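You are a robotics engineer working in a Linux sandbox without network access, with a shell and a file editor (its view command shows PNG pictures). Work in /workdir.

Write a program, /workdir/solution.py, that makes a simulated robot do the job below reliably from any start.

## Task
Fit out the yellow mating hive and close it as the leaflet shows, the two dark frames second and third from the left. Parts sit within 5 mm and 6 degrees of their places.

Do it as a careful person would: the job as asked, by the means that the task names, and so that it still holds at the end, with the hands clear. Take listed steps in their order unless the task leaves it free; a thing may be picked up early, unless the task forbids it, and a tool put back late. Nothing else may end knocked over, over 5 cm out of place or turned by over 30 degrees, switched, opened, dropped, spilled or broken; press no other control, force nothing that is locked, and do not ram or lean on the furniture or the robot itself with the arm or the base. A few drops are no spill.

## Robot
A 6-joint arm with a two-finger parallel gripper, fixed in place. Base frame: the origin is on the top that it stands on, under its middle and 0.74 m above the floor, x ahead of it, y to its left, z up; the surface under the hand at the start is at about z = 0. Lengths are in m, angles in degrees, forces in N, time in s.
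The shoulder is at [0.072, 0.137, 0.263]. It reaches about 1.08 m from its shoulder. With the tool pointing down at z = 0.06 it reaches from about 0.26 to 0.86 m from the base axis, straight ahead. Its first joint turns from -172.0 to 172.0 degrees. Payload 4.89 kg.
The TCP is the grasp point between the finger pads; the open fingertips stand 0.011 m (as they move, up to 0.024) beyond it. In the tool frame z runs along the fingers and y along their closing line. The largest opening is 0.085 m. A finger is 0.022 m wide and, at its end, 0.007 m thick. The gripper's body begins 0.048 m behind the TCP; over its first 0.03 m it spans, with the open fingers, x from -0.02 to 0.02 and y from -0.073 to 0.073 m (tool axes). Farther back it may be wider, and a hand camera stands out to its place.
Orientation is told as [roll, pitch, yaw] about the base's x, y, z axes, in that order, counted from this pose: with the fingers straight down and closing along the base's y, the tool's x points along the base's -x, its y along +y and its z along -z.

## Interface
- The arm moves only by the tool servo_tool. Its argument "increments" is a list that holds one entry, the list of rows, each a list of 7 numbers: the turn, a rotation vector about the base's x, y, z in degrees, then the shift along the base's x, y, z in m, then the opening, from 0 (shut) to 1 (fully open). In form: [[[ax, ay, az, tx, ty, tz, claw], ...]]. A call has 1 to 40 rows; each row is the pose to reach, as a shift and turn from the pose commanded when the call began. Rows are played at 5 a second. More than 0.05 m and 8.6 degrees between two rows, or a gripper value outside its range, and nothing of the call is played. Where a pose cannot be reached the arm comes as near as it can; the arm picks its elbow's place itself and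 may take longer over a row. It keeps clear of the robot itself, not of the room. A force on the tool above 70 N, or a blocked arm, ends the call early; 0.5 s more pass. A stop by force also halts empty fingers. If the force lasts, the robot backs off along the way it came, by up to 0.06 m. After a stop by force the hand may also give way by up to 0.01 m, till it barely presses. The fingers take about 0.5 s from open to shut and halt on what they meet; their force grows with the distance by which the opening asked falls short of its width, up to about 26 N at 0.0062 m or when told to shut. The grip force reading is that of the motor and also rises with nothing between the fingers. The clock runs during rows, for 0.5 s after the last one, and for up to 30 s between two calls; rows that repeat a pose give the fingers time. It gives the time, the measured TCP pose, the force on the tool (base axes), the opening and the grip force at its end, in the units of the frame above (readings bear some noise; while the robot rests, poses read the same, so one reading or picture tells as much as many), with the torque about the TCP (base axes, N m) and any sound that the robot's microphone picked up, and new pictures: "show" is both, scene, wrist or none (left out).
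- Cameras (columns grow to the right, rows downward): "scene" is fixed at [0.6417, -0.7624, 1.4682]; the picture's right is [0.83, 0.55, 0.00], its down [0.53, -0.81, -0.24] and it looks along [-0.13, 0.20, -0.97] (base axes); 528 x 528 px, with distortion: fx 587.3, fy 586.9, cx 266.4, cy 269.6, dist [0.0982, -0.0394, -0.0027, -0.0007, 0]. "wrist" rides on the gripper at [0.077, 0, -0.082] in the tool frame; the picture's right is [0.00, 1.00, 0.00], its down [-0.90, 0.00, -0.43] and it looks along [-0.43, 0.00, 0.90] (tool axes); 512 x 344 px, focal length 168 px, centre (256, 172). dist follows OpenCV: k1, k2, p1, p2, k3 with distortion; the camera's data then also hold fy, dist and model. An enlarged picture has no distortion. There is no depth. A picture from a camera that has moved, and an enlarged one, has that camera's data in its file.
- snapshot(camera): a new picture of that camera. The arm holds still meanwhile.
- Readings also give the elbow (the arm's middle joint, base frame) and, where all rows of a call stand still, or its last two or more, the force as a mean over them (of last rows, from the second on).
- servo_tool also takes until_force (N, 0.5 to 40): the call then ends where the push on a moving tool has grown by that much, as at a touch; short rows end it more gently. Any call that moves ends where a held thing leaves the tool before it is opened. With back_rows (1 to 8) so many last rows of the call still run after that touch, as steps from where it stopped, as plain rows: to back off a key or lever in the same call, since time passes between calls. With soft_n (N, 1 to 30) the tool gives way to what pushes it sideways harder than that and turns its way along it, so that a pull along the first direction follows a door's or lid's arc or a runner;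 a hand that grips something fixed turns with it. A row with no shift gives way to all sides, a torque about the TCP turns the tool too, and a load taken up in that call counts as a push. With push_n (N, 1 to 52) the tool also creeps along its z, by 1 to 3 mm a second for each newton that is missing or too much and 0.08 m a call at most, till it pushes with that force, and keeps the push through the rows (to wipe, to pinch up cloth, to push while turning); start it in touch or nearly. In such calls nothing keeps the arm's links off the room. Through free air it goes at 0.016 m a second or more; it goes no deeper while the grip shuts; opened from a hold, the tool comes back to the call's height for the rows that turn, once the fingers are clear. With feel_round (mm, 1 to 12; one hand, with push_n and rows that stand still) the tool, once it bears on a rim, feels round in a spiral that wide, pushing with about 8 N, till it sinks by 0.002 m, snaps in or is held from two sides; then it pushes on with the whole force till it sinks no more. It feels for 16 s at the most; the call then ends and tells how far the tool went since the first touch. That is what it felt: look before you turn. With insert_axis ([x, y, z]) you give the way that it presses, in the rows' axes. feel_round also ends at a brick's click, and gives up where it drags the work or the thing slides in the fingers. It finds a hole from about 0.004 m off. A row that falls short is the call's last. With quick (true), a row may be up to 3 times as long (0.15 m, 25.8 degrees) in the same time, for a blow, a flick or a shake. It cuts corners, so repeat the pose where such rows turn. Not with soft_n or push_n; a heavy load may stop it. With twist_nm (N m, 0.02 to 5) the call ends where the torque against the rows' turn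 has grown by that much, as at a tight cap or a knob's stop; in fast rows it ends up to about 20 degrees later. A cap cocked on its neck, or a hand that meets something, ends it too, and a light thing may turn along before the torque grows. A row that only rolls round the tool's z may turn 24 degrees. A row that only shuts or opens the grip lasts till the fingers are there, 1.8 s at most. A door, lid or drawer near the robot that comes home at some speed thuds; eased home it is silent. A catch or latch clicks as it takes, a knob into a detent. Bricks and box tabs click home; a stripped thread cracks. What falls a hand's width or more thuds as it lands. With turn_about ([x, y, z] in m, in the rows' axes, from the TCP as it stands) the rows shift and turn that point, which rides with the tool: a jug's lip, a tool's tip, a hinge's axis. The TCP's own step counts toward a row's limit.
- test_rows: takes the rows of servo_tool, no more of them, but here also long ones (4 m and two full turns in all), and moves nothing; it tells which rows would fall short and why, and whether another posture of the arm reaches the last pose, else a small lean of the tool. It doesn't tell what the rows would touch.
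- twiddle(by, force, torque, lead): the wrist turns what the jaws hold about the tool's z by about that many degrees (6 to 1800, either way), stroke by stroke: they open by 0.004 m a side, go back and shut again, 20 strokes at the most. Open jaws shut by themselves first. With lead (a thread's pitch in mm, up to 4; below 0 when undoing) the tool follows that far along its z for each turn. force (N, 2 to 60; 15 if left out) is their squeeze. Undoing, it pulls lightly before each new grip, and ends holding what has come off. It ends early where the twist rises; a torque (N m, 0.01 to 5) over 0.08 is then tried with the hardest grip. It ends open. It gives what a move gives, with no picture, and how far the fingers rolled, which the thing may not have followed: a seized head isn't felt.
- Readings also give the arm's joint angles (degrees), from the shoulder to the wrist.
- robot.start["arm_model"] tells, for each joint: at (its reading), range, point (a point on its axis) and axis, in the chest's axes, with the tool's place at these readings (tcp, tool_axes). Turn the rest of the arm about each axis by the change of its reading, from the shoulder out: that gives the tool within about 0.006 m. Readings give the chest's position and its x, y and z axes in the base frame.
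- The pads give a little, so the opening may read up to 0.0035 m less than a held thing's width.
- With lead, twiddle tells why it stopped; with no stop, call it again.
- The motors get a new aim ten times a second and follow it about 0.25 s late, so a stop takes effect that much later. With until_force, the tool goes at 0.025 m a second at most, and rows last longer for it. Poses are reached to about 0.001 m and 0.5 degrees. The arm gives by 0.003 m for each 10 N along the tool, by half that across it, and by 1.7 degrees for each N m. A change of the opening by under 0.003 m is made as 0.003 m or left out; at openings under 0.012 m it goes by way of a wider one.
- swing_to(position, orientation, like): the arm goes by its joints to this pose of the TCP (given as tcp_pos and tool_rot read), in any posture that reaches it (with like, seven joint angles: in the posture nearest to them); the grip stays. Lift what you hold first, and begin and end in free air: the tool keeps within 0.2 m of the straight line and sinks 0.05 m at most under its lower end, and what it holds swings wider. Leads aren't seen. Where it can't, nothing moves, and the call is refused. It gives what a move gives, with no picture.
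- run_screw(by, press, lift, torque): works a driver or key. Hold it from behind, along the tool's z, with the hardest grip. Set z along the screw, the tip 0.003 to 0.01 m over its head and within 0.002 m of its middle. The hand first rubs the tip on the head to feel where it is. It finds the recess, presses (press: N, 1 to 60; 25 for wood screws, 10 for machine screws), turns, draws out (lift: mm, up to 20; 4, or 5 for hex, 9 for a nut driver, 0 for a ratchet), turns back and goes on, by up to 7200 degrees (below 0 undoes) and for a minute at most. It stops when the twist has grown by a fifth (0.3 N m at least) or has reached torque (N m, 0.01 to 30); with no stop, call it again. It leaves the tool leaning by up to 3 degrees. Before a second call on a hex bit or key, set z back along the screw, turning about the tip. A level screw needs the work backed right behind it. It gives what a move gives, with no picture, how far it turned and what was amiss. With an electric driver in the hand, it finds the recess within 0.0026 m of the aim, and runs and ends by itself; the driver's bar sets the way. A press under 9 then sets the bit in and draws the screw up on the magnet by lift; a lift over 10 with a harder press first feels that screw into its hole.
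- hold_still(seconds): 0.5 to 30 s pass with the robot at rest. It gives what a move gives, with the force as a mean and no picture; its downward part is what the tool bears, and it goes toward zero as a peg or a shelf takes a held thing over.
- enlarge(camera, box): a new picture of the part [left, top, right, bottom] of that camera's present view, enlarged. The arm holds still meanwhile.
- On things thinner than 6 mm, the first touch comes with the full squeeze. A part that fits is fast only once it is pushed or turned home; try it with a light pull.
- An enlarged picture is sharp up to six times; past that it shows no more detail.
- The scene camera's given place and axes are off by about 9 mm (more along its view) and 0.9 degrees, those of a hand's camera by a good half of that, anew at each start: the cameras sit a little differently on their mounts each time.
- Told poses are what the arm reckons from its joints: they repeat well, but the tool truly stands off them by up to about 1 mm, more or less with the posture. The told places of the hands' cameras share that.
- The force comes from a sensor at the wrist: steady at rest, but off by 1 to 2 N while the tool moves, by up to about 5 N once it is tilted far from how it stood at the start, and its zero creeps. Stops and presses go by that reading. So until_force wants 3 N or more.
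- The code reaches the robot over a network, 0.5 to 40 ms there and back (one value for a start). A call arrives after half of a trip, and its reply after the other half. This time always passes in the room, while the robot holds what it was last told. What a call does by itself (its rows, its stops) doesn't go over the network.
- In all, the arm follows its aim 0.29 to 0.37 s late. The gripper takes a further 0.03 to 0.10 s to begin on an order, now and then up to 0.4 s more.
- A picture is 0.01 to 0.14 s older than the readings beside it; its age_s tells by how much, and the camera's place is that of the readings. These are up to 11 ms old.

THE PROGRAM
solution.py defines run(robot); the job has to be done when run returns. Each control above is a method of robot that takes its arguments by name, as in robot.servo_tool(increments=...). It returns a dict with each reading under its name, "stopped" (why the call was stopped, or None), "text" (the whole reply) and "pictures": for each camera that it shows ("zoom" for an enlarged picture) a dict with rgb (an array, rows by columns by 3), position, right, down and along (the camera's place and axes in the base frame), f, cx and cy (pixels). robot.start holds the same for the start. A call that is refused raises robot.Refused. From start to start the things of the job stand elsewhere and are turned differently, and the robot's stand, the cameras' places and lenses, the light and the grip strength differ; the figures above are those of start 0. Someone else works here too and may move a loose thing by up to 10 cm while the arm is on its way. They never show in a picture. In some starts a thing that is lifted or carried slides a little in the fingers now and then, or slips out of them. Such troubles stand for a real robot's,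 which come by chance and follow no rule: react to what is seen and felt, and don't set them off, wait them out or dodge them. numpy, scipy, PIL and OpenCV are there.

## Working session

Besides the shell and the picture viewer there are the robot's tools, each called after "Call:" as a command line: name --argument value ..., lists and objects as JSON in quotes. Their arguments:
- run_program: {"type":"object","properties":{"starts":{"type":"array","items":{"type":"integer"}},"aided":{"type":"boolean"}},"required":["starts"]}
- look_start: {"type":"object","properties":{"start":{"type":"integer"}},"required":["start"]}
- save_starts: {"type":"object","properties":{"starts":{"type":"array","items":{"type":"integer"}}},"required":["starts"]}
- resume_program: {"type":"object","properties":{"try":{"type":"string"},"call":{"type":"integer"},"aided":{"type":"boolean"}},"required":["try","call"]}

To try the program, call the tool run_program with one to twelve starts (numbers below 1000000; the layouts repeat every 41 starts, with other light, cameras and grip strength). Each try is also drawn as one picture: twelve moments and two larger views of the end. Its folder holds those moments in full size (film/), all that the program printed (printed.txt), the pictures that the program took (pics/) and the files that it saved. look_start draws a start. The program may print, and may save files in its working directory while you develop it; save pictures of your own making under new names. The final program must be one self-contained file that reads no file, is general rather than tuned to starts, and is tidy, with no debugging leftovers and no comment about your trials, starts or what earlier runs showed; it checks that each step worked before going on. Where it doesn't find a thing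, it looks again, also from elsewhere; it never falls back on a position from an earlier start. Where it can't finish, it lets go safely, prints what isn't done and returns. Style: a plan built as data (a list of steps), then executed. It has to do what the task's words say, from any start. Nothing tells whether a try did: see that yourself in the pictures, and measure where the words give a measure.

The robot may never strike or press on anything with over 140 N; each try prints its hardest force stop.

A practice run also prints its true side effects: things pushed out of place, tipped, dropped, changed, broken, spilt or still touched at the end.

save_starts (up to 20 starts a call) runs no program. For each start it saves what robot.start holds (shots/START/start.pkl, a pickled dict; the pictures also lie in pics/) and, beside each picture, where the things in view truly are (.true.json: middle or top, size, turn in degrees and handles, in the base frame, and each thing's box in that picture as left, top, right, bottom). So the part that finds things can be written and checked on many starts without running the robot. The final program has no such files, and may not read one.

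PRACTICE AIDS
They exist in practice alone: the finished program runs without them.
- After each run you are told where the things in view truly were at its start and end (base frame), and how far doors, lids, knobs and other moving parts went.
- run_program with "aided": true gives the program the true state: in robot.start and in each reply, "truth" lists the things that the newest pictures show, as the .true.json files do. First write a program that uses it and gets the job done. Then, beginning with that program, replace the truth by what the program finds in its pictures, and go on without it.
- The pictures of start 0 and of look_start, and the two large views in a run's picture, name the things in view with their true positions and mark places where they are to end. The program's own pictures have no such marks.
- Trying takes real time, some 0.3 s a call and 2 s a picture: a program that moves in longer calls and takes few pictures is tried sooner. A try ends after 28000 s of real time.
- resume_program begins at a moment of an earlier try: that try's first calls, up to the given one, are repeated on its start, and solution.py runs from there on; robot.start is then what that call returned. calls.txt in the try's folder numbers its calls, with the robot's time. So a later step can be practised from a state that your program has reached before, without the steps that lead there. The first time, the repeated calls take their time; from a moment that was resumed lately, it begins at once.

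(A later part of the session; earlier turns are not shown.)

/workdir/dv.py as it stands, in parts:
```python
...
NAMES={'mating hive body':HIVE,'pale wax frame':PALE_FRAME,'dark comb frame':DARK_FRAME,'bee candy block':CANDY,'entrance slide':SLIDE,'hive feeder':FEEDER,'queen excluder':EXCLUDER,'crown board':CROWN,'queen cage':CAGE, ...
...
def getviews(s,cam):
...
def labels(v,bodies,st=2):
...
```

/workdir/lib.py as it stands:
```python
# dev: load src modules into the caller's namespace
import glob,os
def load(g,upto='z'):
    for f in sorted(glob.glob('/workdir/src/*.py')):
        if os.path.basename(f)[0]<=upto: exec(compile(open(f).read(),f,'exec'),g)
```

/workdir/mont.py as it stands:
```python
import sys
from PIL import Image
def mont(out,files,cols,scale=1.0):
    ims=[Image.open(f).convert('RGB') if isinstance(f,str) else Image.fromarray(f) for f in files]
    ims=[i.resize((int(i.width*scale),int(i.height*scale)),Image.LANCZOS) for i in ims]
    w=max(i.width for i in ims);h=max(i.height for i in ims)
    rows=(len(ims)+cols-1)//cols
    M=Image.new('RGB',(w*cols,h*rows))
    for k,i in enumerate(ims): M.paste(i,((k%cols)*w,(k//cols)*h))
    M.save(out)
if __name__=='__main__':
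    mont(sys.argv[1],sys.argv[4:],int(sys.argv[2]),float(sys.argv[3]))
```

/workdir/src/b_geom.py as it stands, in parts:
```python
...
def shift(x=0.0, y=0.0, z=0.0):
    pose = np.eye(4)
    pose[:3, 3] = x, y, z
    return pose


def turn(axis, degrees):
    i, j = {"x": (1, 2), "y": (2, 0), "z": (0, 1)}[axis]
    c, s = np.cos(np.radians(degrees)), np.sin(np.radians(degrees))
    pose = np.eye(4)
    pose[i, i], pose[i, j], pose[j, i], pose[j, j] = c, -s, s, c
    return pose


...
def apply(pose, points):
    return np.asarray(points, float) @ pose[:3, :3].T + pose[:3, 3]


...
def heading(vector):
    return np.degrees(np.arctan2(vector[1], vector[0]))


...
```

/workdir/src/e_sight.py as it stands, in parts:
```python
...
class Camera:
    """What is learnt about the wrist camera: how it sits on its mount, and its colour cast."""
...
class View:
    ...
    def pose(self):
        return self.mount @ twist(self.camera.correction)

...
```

View /workdir/tmp/b.png

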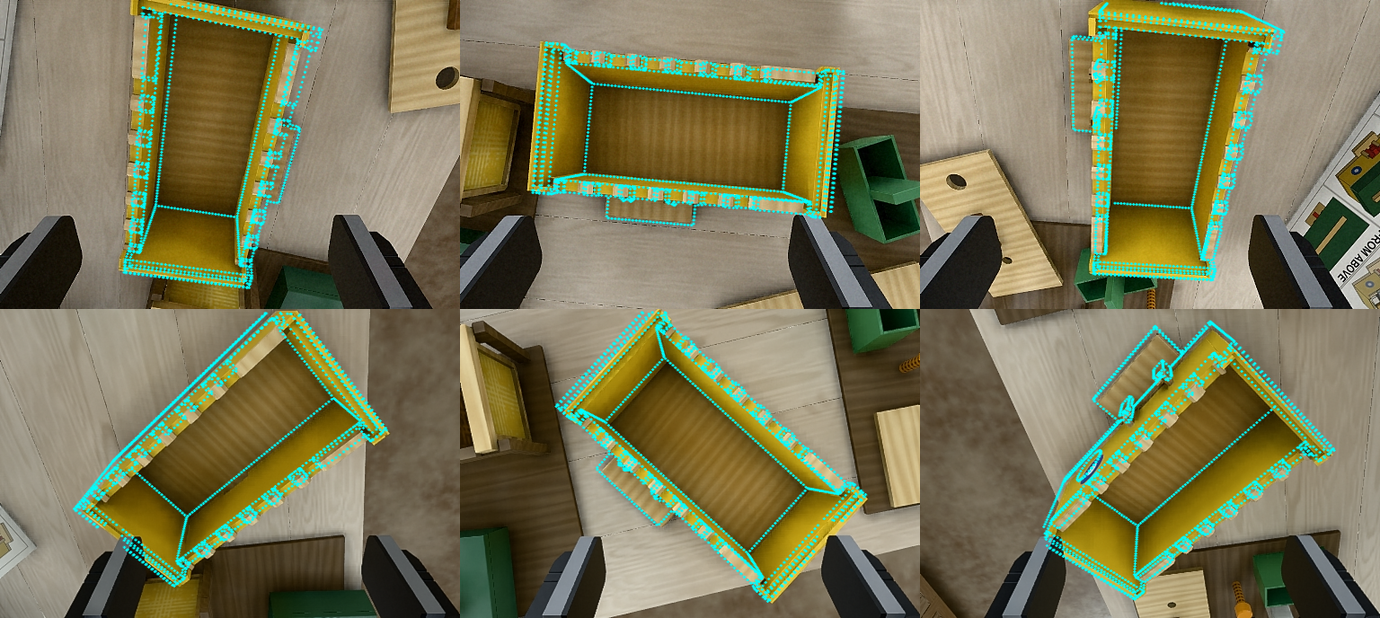

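```bash
cd /workdir && python3 - <<'EOF'
import pickle
for s in (0,1,3,5,9,11,15,18,22,25):
    L=pickle.load(open(f'runs/007_start{s}/log.pkl','rb')); seen={}
    for i,l in enumerate(L):
        for t in l['truth']:
            if 'yaw' not in t: 
                if t['name'] not in seen: print(s,t); seen[t['name']]=1
                continue
            if 'frame' in t['name'] or 'candy' in t['name'] or 'leaf' in t['name']: continue
            k=(t['centre'],t['yaw'],t['tilt'])
            if t['name'] in seen and (max(abs(a-b) for a,b in zip(k[0],seen[t['name']][0]))>0.002 or abs(k[1]-seen[t['name']][1])>2): print(s,i,l['tag'],t['name'],seen[t['name']],k)
            seen[t['name']]=k
EOF
```

```text
3 {'name': 'blue t-shirt', 'centre': [0.552, 0.587, 0.037], 'corners': [[0.64, 0.642, 0.012], [0.5, 0.659, 0.051], [0.477, 0.503, 0.013], [0.605, 0.488, 0.006]], 'top_z': 0.118, 'own_corners': [[0.594, 0.608, 0.005], [0.559, 0.566, 0.005], [0.496, 0.504, 0.005], [0.548, 0.656, 0.005]], 'lies_open': 0.19, 'neck': [0.53, 0.567, 0.061]}
18 {'name': 'blue t-shirt', 'centre': [0.553, 0.587, 0.037], 'corners': [[0.641, 0.641, 0.012], [0.5, 0.659, 0.051], [0.478, 0.503, 0.013], [0.605, 0.488, 0.006]], 'top_z': 0.118, 'own_corners': [[0.595, 0.607, 0.005], [0.559, 0.565, 0.005], [0.496, 0.504, 0.005], [0.548, 0.656, 0.005]], 'lies_open': 0.19, 'neck': [0.53, 0.567, 0.061]}
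22 {'name': 'blue t-shirt', 'centre': [0.553, 0.587, 0.037], 'corners': [[0.641, 0.641, 0.012], [0.5, 0.659, 0.051], [0.478, 0.503, 0.013], [0.605, 0.488, 0.006]], 'top_z': 0.118, 'own_corners': [[0.595, 0.607, 0.005], [0.559, 0.565, 0.005], [0.496, 0.504, 0.005], [0.548, 0.656, 0.005]], 'lies_open': 0.19, 'neck': [0.53, 0.567, 0.061]}
```

```bash
cd /workdir && cat > t2.py <<'EOF'
from dv import *
R=pickle.load(open('tmp/R.pkl','rb')); D={}; CN=list(COLOURS)
for s in (1,3,5,9,11,15,18,25):
    cam=Camera(); V,tr=getviews(s,cam); cam.correction=R[s][0]
    B=[(NAMES[n],T) for n,T in R[s][1] if 'leaf' not in n]
    ex=[T for sh,T in B if sh is EXCLUDER][0].copy(); ex=shift(*ex[:2,3],-0.001)@turn('z',heading(ex[:3,0]))@shift(0.0225)
    rk=fit(RACK,ex,[v for v in V if v.tag=='rack'],(3,3,.01,.01,.01,1),0.003,B)
    PV=[v for v in V if v.tag=='parts'][1::2]
    tr_=max((fit(TRAY,turn('z',45)@shift(u,-0.472,-0.001),PV,(20,20,.01,.01,.01,2),0.012,B) for u in (0.62,0.65,0.68,0.71,0.74)),key=lambda m:m.quality)
    print(s,round(rk.quality,2),round(tr_.quality,2),apply(turn('z',-45),tr_.pose[:3,3]))
    B+=[(RACK,rk.pose),(TRAY,tr_.pose)]
    lf=[(LEAFLET,T) for n,T in R[s][1] if 'leaf' in n]; bs=[(BASIN,shift(0.548,0.566)@turn('z',45))]
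    for k,v in enumerate(V):
        BB=B+(lf+bs if v.tag=='first' else [])
        lab,who,up,G,rgb=labels(v,BB)
        u,w=apply(turn('z',-45),G)[...,:2].transpose(2,0,1)
        lab[(lab<0)&(u>0.2)&(u<0.85)&(w>-0.63)&(w<-0.22)]=0
        if v.tag!='first': lab[(lab==0)&(w>-0.27)]=-1
        key=(lab+1)*40+(who+1); er=cv2.erode(key.astype(np.float32),np.ones((3,3)))==cv2.dilate(key.astype(np.float32),np.ones((3,3)))
        for c in np.unique(lab[lab>=0]):
            for w_ in np.unique(who[(lab==c)&er]):
                m=(lab==c)&er&(who==w_); i=np.random.permutation(m.sum())[:400]
                nm='table' if w_<0 else 'hand' if w_>=len(BB) else [n for n in globals() if globals()[n] is BB[w_][0] and n.isupper() and len(n)>2][0]
                D.setdefault((CN[c],nm),[]).append(np.column_stack([rgb[m][i],up[m][i],np.full(len(i),s),np.full(len(i),k)]))
D={k:np.vstack(v) for k,v in D.items()}
pickle.dump(D,open('tmp/D.pkl','wb'))
F=lambda c:np.column_stack([np.log((c[:,0]+8)/(c[:,1]+8)),np.log((c[:,2]+8)/(c[:,1]+8)),np.log(c[:,:3].mean(1)+8)])
tb=D[('table','table')]
for s in np.unique(tb[:,4]):
    t=tb[tb[:,4]==s]; print(s,np.median(F(t),0),'per view',np.array([np.median(F(t[t[:,5]==k]),0) for k in np.unique(t[:,5])]).std(0))
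for k,c in sorted(D.items()):
    f=F(c)
    for s in np.unique(c[:,4]): f[c[:,4]==s]-=np.median(F(tb[tb[:,4]==s]),0)
    t=c[:,3]>0.7
    print(k,len(c),'top',*((np.median(f[t],0).round(2),f[t].std(0).round(2)) if t.any() else ()),'side',*((np.median(f[~t],0).round(2),f[~t].std(0).round(2)) if (~t).any() else ()))
EOF
time python3 t2.py
```

```text
1 0.23 0.29 [ 0.749 -0.483 -0.001]
3 0.23 0.3 [ 0.674 -0.469 -0.001]
5 0.23 0.07 [ 0.618 -0.47  -0.001]
9 0.22 0.29 [ 0.624 -0.469 -0.001]
11 0.23 0.28 [ 0.726 -0.47  -0.001]
15 0.23 0.07 [ 0.676 -0.472 -0.001]
18 0.23 0.3 [ 0.676 -0.47  -0.001]
25 0.23 0.29 [ 0.726 -0.47  -0.001]
1.0 [ 0.122 -0.168  4.878] per view [0.005 0.01  0.06 ]
3.0 [ 0.103 -0.165  5.178] per view [0.011 0.01  0.102]
5.0 [ 0.142 -0.198  4.73 ] per view [0.069 0.14  0.398]
9.0 [ 0.083 -0.153  5.124] per view [0.007 0.012 0.048]
11.0 [ 0.069 -0.092  5.132] per view [0.01  0.02  0.123]
15.0 [ 0.146 -0.202  4.988] per view [0.066 0.156 0.47 ]
18.0 [ 0.09  -0.147  5.098] per view [0.008 0.016 0.069]
25.0 [ 0.084 -0.141  5.094] per view [0.008 0.016 0.103]
('black', 'TRAY') 2990 top [ 0.23 -0.41 -2.35] [0.16 0.39 0.55] side
('black', 'hand') 48000 top [-0.12  0.14 -2.12] [0.12 0.18 0.57] side [-0.07  0.07 -1.4 ] [0.12 0.25 0.75]
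('blue', 'EXCLUDER') 4751 top [-0.17  0.2   0.08] [0.01 0.02 0.08] side [-0.18  0.19 -0.8 ] [0.1  0.17 0.5 ]
('brown', 'CROWN') 3423 top [ 0.3  -0.73 -0.77] [0.03 0.13 0.14] side [ 0.33 -1.14 -1.17] [0.06 0.29 0.22]
('brown', 'DARK_FRAME') 8108 top [ 0.28 -0.54 -0.65] [0.04 0.15 0.16] side [ 0.36 -1.15 -1.35] [0.08 0.35 0.32]
('cloth', 'BASIN') 5712 top [-0.59  0.41 -0.36] [0.3  0.15 0.34] side [-0.57  0.38 -0.43] [0.36 0.19 0.39]
('cloth', 'HIVE') 625 top side [-0.57  0.75 -0.57] [0.35 0.3  0.48]
('comb', 'DARK_FRAME') 2091 top side [ 0.34 -1.12 -1.48] [0.07 0.23 0.27]
('cork', 'CORK') 2975 top [ 0.15 -0.37 -0.12] [0.01 0.03 0.09] side [ 0.2  -0.63 -0.55] [0.05 0.31 0.29]
('dark', 'CROWN') 783 top [ 0.22 -0.75 -1.49] [0.07 0.22 0.36] side
('dark', 'RACK') 22425 top [ 0.19 -0.64 -1.33] [0.06 0.24 0.35] side [ 0.22 -0.8  -1.25] [0.07 0.28 0.35]
('dark', 'TRAY') 55239 top [ 0.14 -0.34 -0.88] [0.07 0.2  0.46] side [ 0.2  -0.55 -1.24] [0.09 0.26 0.51]
('enamel', 'BASIN') 8457 top [-0.07  0.06 -0.24] [0.29 0.17 0.41] side [-0.08  0.05 -0.16] [0.2  0.17 0.56]
('green', 'FEEDER') 26160 top [-0.7  -0.43 -2.25] [0.24 0.27 0.98] side [-0.97 -0.65 -1.35] [0.39 0.26 0.6 ]
('orange', 'CAGE') 3435 top [ 0.34 -1.46 -0.19] [0.02 0.21 0.08] side [ 0.36 -1.51 -0.73] [0.1  0.42 0.49]
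('pale', 'CROWN') 40219 top [ 0.05 -0.19  0.09] [0.02 0.05 0.17] side [ 0.11 -0.38 -0.42] [0.06 0.2  0.38]
('pale', 'HIVE') 35339 top [ 0.17 -0.66 -0.5 ] [0.05 0.32 0.32] side [ 0.08 -0.28 -0.08] [0.06 0.31 0.4 ]
('pale', 'PALE_FRAME') 16132 top [ 0.04 -0.17  0.18] [0.03 0.13 0.2 ] side [ 0.11 -0.39 -0.24] [0.06 0.32 0.42]
('pale', 'ROOF') 6032 top [ 0.04 -0.17  0.2 ] [0.02 0.05 0.11] side [ 0.06 -0.29 -0.26] [0.03 0.14 0.3 ]
('pine', 'ROOF') 21469 top [-0.52 -0.11 -0.68] [0.11 0.07 0.21] side [-0.67 -0.5  -1.44] [0.21 0.31 0.38]
('red', 'SLIDE') 22407 top [ 1.03 -0.15 -0.57] [0.22 0.22 0.24] side [ 1.13 -0.38 -0.7 ] [0.2  0.29 0.36]
('table', 'table') 55923 top side [0. 0. 0.] [0.05 0.12 0.35]
('wax', 'PALE_FRAME') 13390 top side [ 0.12 -1.21 -0.55] [0.05 0.4  0.29]
('white', 'CANDY') 37414 top [-0.08  0.1   0.38] [0.01 0.02 0.11] side [-0.07  0.06  0.1 ] [0.03 0.05 0.28]
('white', 'LEAFLET') 8400 top [-0.09  0.1   0.2 ] [0.01 0.02 0.13] side [-0.08  0.09  0.15] [0.13 0.32 0.49]
('yellow', 'HIVE') 41210 top [ 0.1  -1.38 -0.18] [0.02 0.32 0.18] side [ 0.13 -1.76 -0.38] [0.05 0.39 0.27]
real	0m28.311s
user	0m50.591s
sys	0m0.647s
```

```bash
cd /workdir && cat > v7.py <<'EOF'
from dv import *
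D=pickle.load(open('tmp/D.pkl','rb')); tb=D[('table','table')]
ref=np.array([170,155,133.])
W=520; O=[]
groups=[[('table','table'),('white','CANDY'),('pale','CROWN'),('pale','HIVE'),('cork','CORK'),('enamel','BASIN')],[('dark','TRAY'),('dark','RACK'),('brown','DARK_FRAME'),('brown','CROWN'),('comb','DARK_FRAME'),('black','hand')],[('yellow','HIVE'),('orange','CAGE'),('wax','PALE_FRAME'),('pale','PALE_FRAME'),('red','SLIDE'),('blue','EXCLUDER')]]
cols=[(0,0,0),(0,0,255),(255,0,0),(0,170,0),(255,0,255),(0,200,200)]
for mode in (0,1):
  for g in groups:
    im=np.full((W,W,3),255,np.uint8); pts=[]
    for k,col in zip(g,cols):
        c=D[k]; c=c[~np.isin(c[:,4],(5,15))]; c=c[np.random.permutation(len(c))[:2500]].copy()
        for s in np.unique(c[:,4]):
            t=np.median(tb[tb[:,4]==s][:,:3],0); gn=ref/t; gn/=gn[1]; c[c[:,4]==s,:3]*=gn
        x=c[:,1] ; y=(c[:,1]-c[:,2]) if mode==0 else (c[:,0]-c[:,1])
        pts+=[(a,b,col) for a,b in zip(x*2,W-60-y*(2.5 if mode==0 else 5))]
        cv2.putText(im,' '.join(k),(5,15+14*g.index(k)),0,0.45,col,1)
    for i in np.random.permutation(len(pts)):
        a,b,col=pts[i]
        if 0<=a<W and 0<=b<W: im[int(b),int(a)]=col
    for t in range(0,256,50): cv2.putText(im,str(t),(t*2,W-3),0,0.4,(0,0,0),1); cv2.putText(im,str(t if mode==0 else t//2),(W-28,int(W-60-t*2.5)),0,0.4,(0,0,0),1)
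    O.append(im)
mont('tmp/b.png',O,3,1)
EOF
python3 v7.py
```

```text
(no output)
```

View /workdir/tmp/b.png

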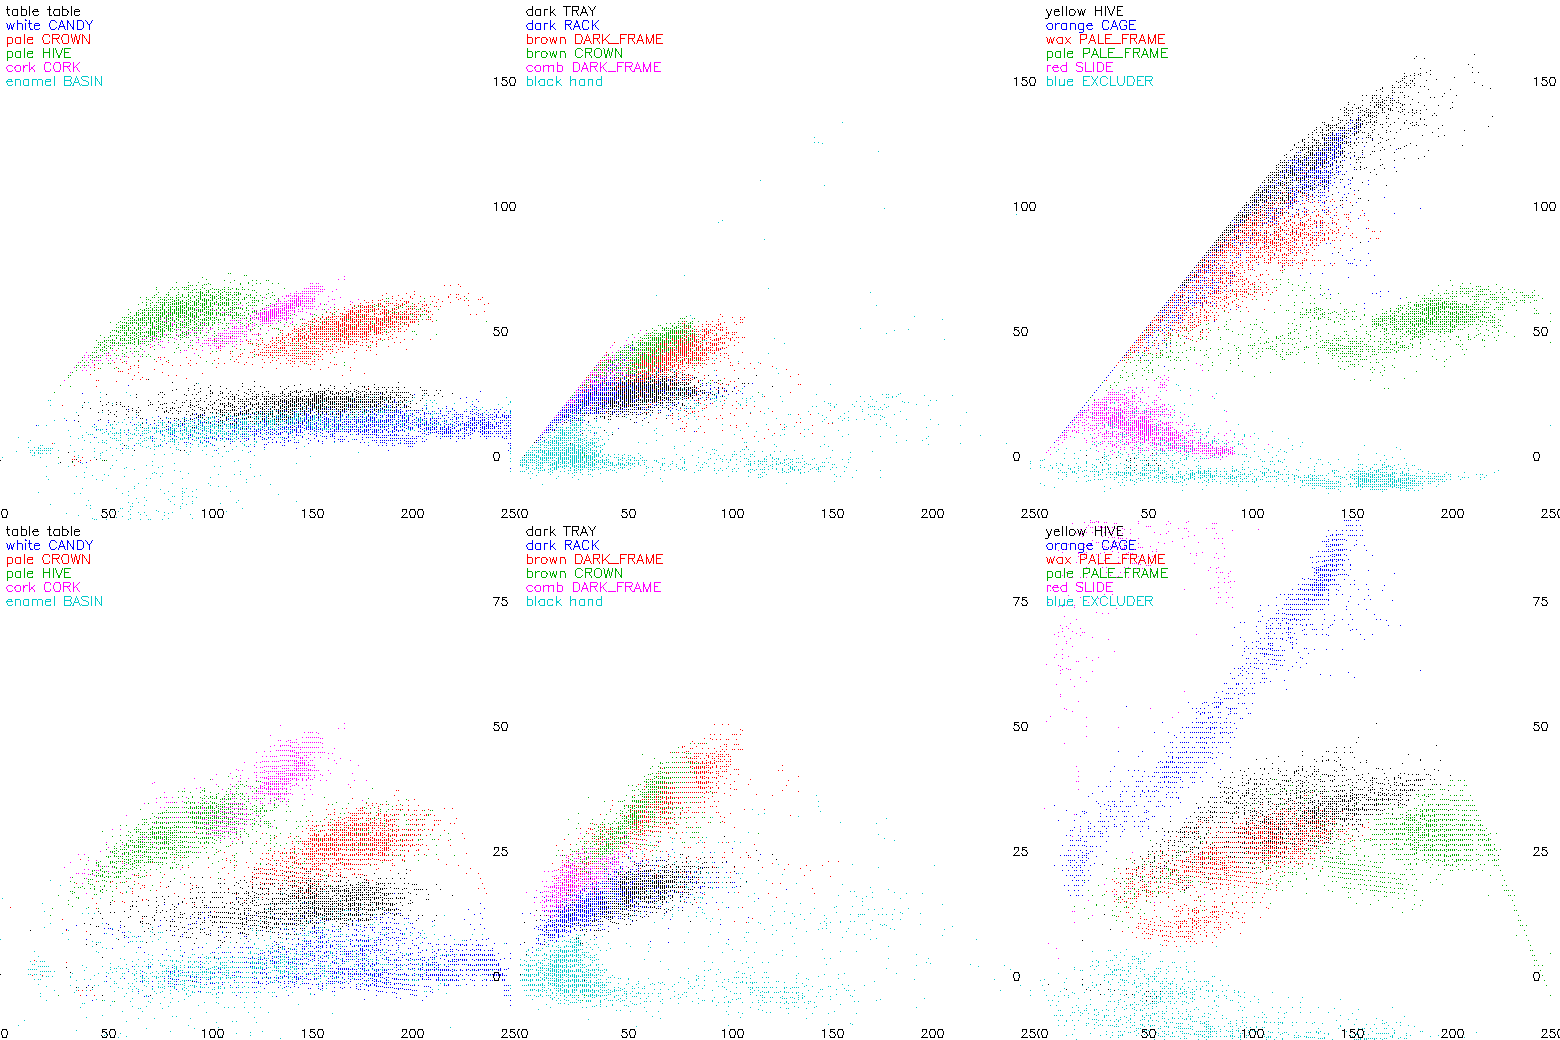

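```bash
cd /workdir && cat > t3.py <<'EOF'
from dv import *
D=pickle.load(open('tmp/D.pkl','rb')); tb=D[('table','table')]; ref=np.array([170,155,133.])
for k in [('green','FEEDER'),('pine','ROOF'),('blue','EXCLUDER'),('cloth','BASIN'),('red','SLIDE'),('cork','CORK'),('orange','CAGE'),('comb','DARK_FRAME'),('wax','PALE_FRAME'),('cloth','HIVE')]:
    c=D[k]; c=c[~np.isin(c[:,4],(5,15))].copy()
    for s in np.unique(c[:,4]):
        t=np.median(tb[tb[:,4]==s][:,:3],0); gn=ref/t; gn/=gn[1]; c[c[:,4]==s,:3]*=gn
    c=c[np.argsort(c[:,1]),:3]; n=len(c)
    print(k,[(tuple(int(v) for v in np.median(c[int(a*n):int(b*n)],0)),int(np.std(c[int(a*n):int(b*n)]@[0,1,-1])),int(np.std(c[int(a*n):int(b*n)]@[1,-1,0]))) for a,b in ((0.02,0.1),(.25,.35),(.55,.65),(.8,.88),(.95,.99))])
EOF
python3 t3.py
```

```text
('green', 'FEEDER') [((0, 10, 0), 1, 1), ((0, 27, 4), 3, 5), ((28, 69, 27), 5, 7), ((50, 97, 52), 5, 8), ((74, 132, 86), 4, 5)]
('pine', 'ROOF') [((12, 30, 5), 5, 4), ((33, 64, 38), 8, 6), ((53, 90, 66), 3, 4), ((67, 103, 79), 4, 5), ((102, 127, 112), 3, 3)]
('blue', 'EXCLUDER') [((28, 33, 30), 9, 5), ((70, 76, 76), 8, 4), ((146, 161, 168), 2, 2), ((165, 180, 188), 2, 1), ((181, 197, 203), 1, 1)]
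('cloth', 'BASIN') [((20, 59, 83), 7, 9), ((42, 87, 117), 15, 17), ((62, 110, 143), 17, 18), ((78, 129, 166), 18, 18), ((96, 152, 194), 9, 10)]
('red', 'SLIDE') [((117, 25, 6), 3, 19), ((148, 39, 21), 5, 12), ((173, 54, 40), 4, 17), ((178, 71, 63), 4, 13), ((186, 91, 86), 2, 11)]
('cork', 'CORK') [((127, 95, 43), 4, 3), ((153, 120, 68), 3, 3), ((180, 140, 81), 1, 2), ((193, 151, 87), 1, 1), ((203, 157, 90), 2, 2)]
('orange', 'CAGE') [((48, 22, 0), 6, 5), ((135, 86, 9), 7, 4), ((209, 133, 19), 4, 2), ((223, 143, 22), 8, 3), ((238, 154, 24), 17, 6)]
('comb', 'DARK_FRAME') [((31, 16, 0), 1, 2), ((43, 24, 0), 1, 2), ((53, 32, 2), 2, 2), ((62, 40, 5), 4, 2), ((73, 51, 13), 5, 2)]
('wax', 'PALE_FRAME') [((71, 55, 3), 5, 5), ((107, 85, 9), 8, 5), ((132, 105, 17), 9, 4), ((153, 125, 35), 8, 3), ((173, 143, 50), 7, 2)]
('cloth', 'HIVE') [((19, 49, 105), 6, 6), ((30, 64, 129), 9, 8), ((55, 80, 139), 18, 14), ((215, 219, 216), 11, 5), ((244, 249, 242), 8, 5)]
```

```bash
cd /workdir && ls && ls src exp runs tmp && cat src/a_head.py src/b_geom.py
```

```text
dev.py
dv.py
exp
lib.py
m1.py
m10.py
m2.py
m3.py
m4.py
m5.py
m6.py
m7.py
m8.py
m9.py
mfit.py
mont.py
pics
runs
shots
solution.py
src
start0
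t1.py
t2.py
t3.py
tmp
v1.py
v2.py
v3.py
v4.py
v5.py
v6.py
v7.py
exp:
base.py
e1.py
e2.py
e3.py
e4.py
e5.py
e6.py

runs:
003_start0
004_start8
005_start1
005_start13
005_start15
005_start18
005_start24
005_start7
005_start8
006_start16
007_start0
007_start1
007_start11
007_start15
007_start18
007_start22
007_start25
007_start3
007_start5
007_start9
008_start9
009_start9
010_start18

src:
a_head.py
b_geom.py
c_colours.py
d_shapes.py
e_sight.py

tmp:
D.pkl
R.pkl
T16.npy
X.pkl
a.png
b.png
c.png
x16.npy
x16b.npy
x16c.npy
"""Fit out the mating hive and close it, in the order of the leaflet.

Every part is found with the wrist camera, by matching a solid model to the colours and edges
in the pictures. Grasps are chosen with a model of the arm and hand, and parts are set down by
feel. PLAN, at the end of the file, lists the steps. Lengths are in m and angles in degrees,
but the solid models are written in mm.
"""
import itertools
from collections import namedtuple
from functools import lru_cache

import cv2
import numpy as np
from scipy.spatial import ConvexHull
from scipy.spatial.transform import Rotation

MM = 0.001


class Trouble(Exception):
    """A step did not go as it should."""
# ---------------------------------------------------------------- poses and solids

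def shift(x=0.0, y=0.0, z=0.0):
    pose = np.eye(4)
    pose[:3, 3] = x, y, z
    return pose


def turn(axis, degrees):
    i, j = {"x": (1, 2), "y": (2, 0), "z": (0, 1)}[axis]
    c, s = np.cos(np.radians(degrees)), np.sin(np.radians(degrees))
    pose = np.eye(4)
    pose[i, i], pose[i, j], pose[j, i], pose[j, j] = c, -s, s, c
    return pose


def twist(step):
    """The pose made of a shift (the first three numbers) and a rotation vector in radians."""
    pose = shift(*step[:3])
    pose[:3, :3] = Rotation.from_rotvec(step[3:]).as_matrix()
    return pose


def inverse(pose):
    result = np.eye(4)
    result[:3, :3] = pose[:3, :3].T
    result[:3, 3] = -pose[:3, :3].T @ pose[:3, 3]
    return result


def apply(pose, points):
    return np.asarray(points, float) @ pose[:3, :3].T + pose[:3, 3]


def unit(vectors):
    return vectors / np.maximum(np.linalg.norm(vectors, axis=-1, keepdims=True), 1e-12)


def heading(vector):
    return np.degrees(np.arctan2(vector[1], vector[0]))


def angle_between(a, b):
    return np.degrees(np.arccos(np.clip(unit(np.asarray(a, float)) @ unit(np.asarray(b, float)), -1, 1)))


def rotation_between(a, b):
    """The rotation vector, in degrees about the base's axes, that turns pose a into pose b."""
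    return Rotation.from_matrix(b[:3, :3] @ a[:3, :3].T).as_rotvec(degrees=True)


def box(colour, xs, ys, zs):
    return colour, np.array(list(itertools.product(xs, ys, zs)), float)


def prism(colour, axis, span, outline):
    """A convex outline in the two other axes, drawn out along the given one."""
    return colour, np.array([np.insert(np.array(corner, float), "xyz".index(axis), end)
                             for end in span for corner in outline])


def drum(colour, rings, x=0.0, y=0.0, sides=24):
    """A round solid through (diameter, height) rings."""
    angles = np.arange(sides) * 2 * np.pi / sides
    return colour, np.array([(x + d / 2 * np.cos(a), y + d / 2 * np.sin(a), z) for d, z in rings for a in angles])


def both(low, high):
    """A span and its mirror image."""
    return (low, high), (-high, -low)


class Shape:
    """A union of coloured convex solids."""

    def __init__(self, solids):
        planes, colours, edges, self.first = [], [], [], []
        self.solids = [corners * MM for _, corners in solids]
        for (colour, _), corners in zip(solids, self.solids):
            faces = ConvexHull(corners).equations
            faces = faces[np.unique(np.round(faces * [1e3, 1e3, 1e3, 1e5]) + 0.0, axis=0, return_index=True)[1]]
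            touches = (np.abs(corners @ faces[:, :3].T + faces[:, 3]) < 1e-6).astype(int)
            edges += [(corners[i], corners[j]) for i, j in np.argwhere(np.triu(touches @ touches.T >= 2, 1))]
            self.first.append(len(colours))
            planes.append(faces)
            colours += [list(COLOURS).index(colour)] * len(faces)
        self.planes, self.colours, self.edges = np.vstack(planes), np.array(colours), np.array(edges)
        self.owners = np.searchsorted(self.first, np.arange(len(colours)), side="right") - 1
        self.corners = np.vstack(self.solids)
        self.low, self.high = self.corners.min(0), self.corners.max(0)
        self.middle = (self.low + self.high) / 2
        self.radius = np.linalg.norm(self.corners - self.middle, axis=1).max()
        self.wire = np.unique(self.along_edges(0.005, ends=True)[0].round(5), axis=0)

    def along_edges(self, spacing, ends=False):
        """Points along all edges, with the edges' directions."""
        start, run = self.edges[:, 0], self.edges[:, 1] - self.edges[:, 0]
        counts = np.maximum(1, np.round(np.linalg.norm(run, axis=1) / spacing)).astype(int)
        edge = np.repeat(np.arange(len(run)), counts + ends)
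        rank = np.arange(len(edge)) - np.searchsorted(edge, edge)
        share = (rank + (0 if ends else 0.5)) / counts[edge]
        return start[edge] + run[edge] * share[:, None], unit(run[edge])

    def cast(self, origins, rays):
        """How far each ray goes till it meets the shape, and the face that it meets."""
        slope = rays @ self.planes[:, :3].T
        slope[np.abs(slope) < 1e-9] = 1e-9
        reach = -(origins @ self.planes[:, :3].T + self.planes[:, 3]) / slope
        entries = np.where(slope < 0, reach, -np.inf)
        enter = np.maximum.reduceat(entries, self.first, axis=1)
        leave = np.minimum.reduceat(np.where(slope > 0, reach, np.inf), self.first, axis=1)
        enter[(enter > leave) | (enter <= 0)] = np.inf
        return enter.min(1), np.where(self.owners == enter.argmin(1)[:, None], entries, -np.inf).argmax(1)

    def outline(self, origin, spacing):
        """The edges that show from `origin`: points, the way across, and the colour on each side (-1 beyond)."""
        points, directions = self.along_edges(spacing)
        ranges = np.linalg.norm(points - origin, axis=1)
        across = unit(np.cross(points - origin, directions))
        shows, adjoins, faces = True, False, []
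        for side in (-8e-5, 8e-5):
            reach, face = self.cast(origin, unit(points + side * across - origin))
            in_plane = np.abs((points * self.planes[face, :3]).sum(1) + self.planes[face, 3]) < 2e-5
            here = in_plane & (np.abs(reach - ranges) < 0.002)
            shows, adjoins = shows & (here | (reach > ranges)), adjoins | here
            faces.append(np.where(np.isfinite(reach), face, -1))
        faces = np.column_stack(faces)
        colours = np.where(faces < 0, -1, self.colours[faces])
        smooth = (colours[:, 0] == colours[:, 1]) & (self.planes[faces, :3].prod(1).sum(1) > 0.88)
        keep = shows & adjoins & ~smooth
        return points[keep], across[keep], colours[keep]

    def distance(self, points):
        """A lower bound on each point's distance from the shape, negative inside it."""
        heights = points @ self.planes[:, :3].T + self.planes[:, 3]
        return np.maximum.reduceat(heights, self.first, axis=1).min(1)


def gap(shape_a, pose_a, shape_b, pose_b, enough=0.02):
    """The clearance between two shapes, counted up to `enough`."""
    least = enough
    relative = inverse(pose_b) @ pose_a
    corners = apply(relative, shape_a.corners)
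    if (corners.min(0) > shape_b.high + enough).any() or (corners.max(0) < shape_b.low - enough).any():
        return least
    for points, shape in ((apply(relative, shape_a.wire), shape_b), (apply(inverse(relative), shape_b.wire), shape_a)):
        near = ((points > shape.low - enough) & (points < shape.high + enough)).all(1)
        if near.any():
            least = min(least, shape.distance(points[near]).min())
    return least
```

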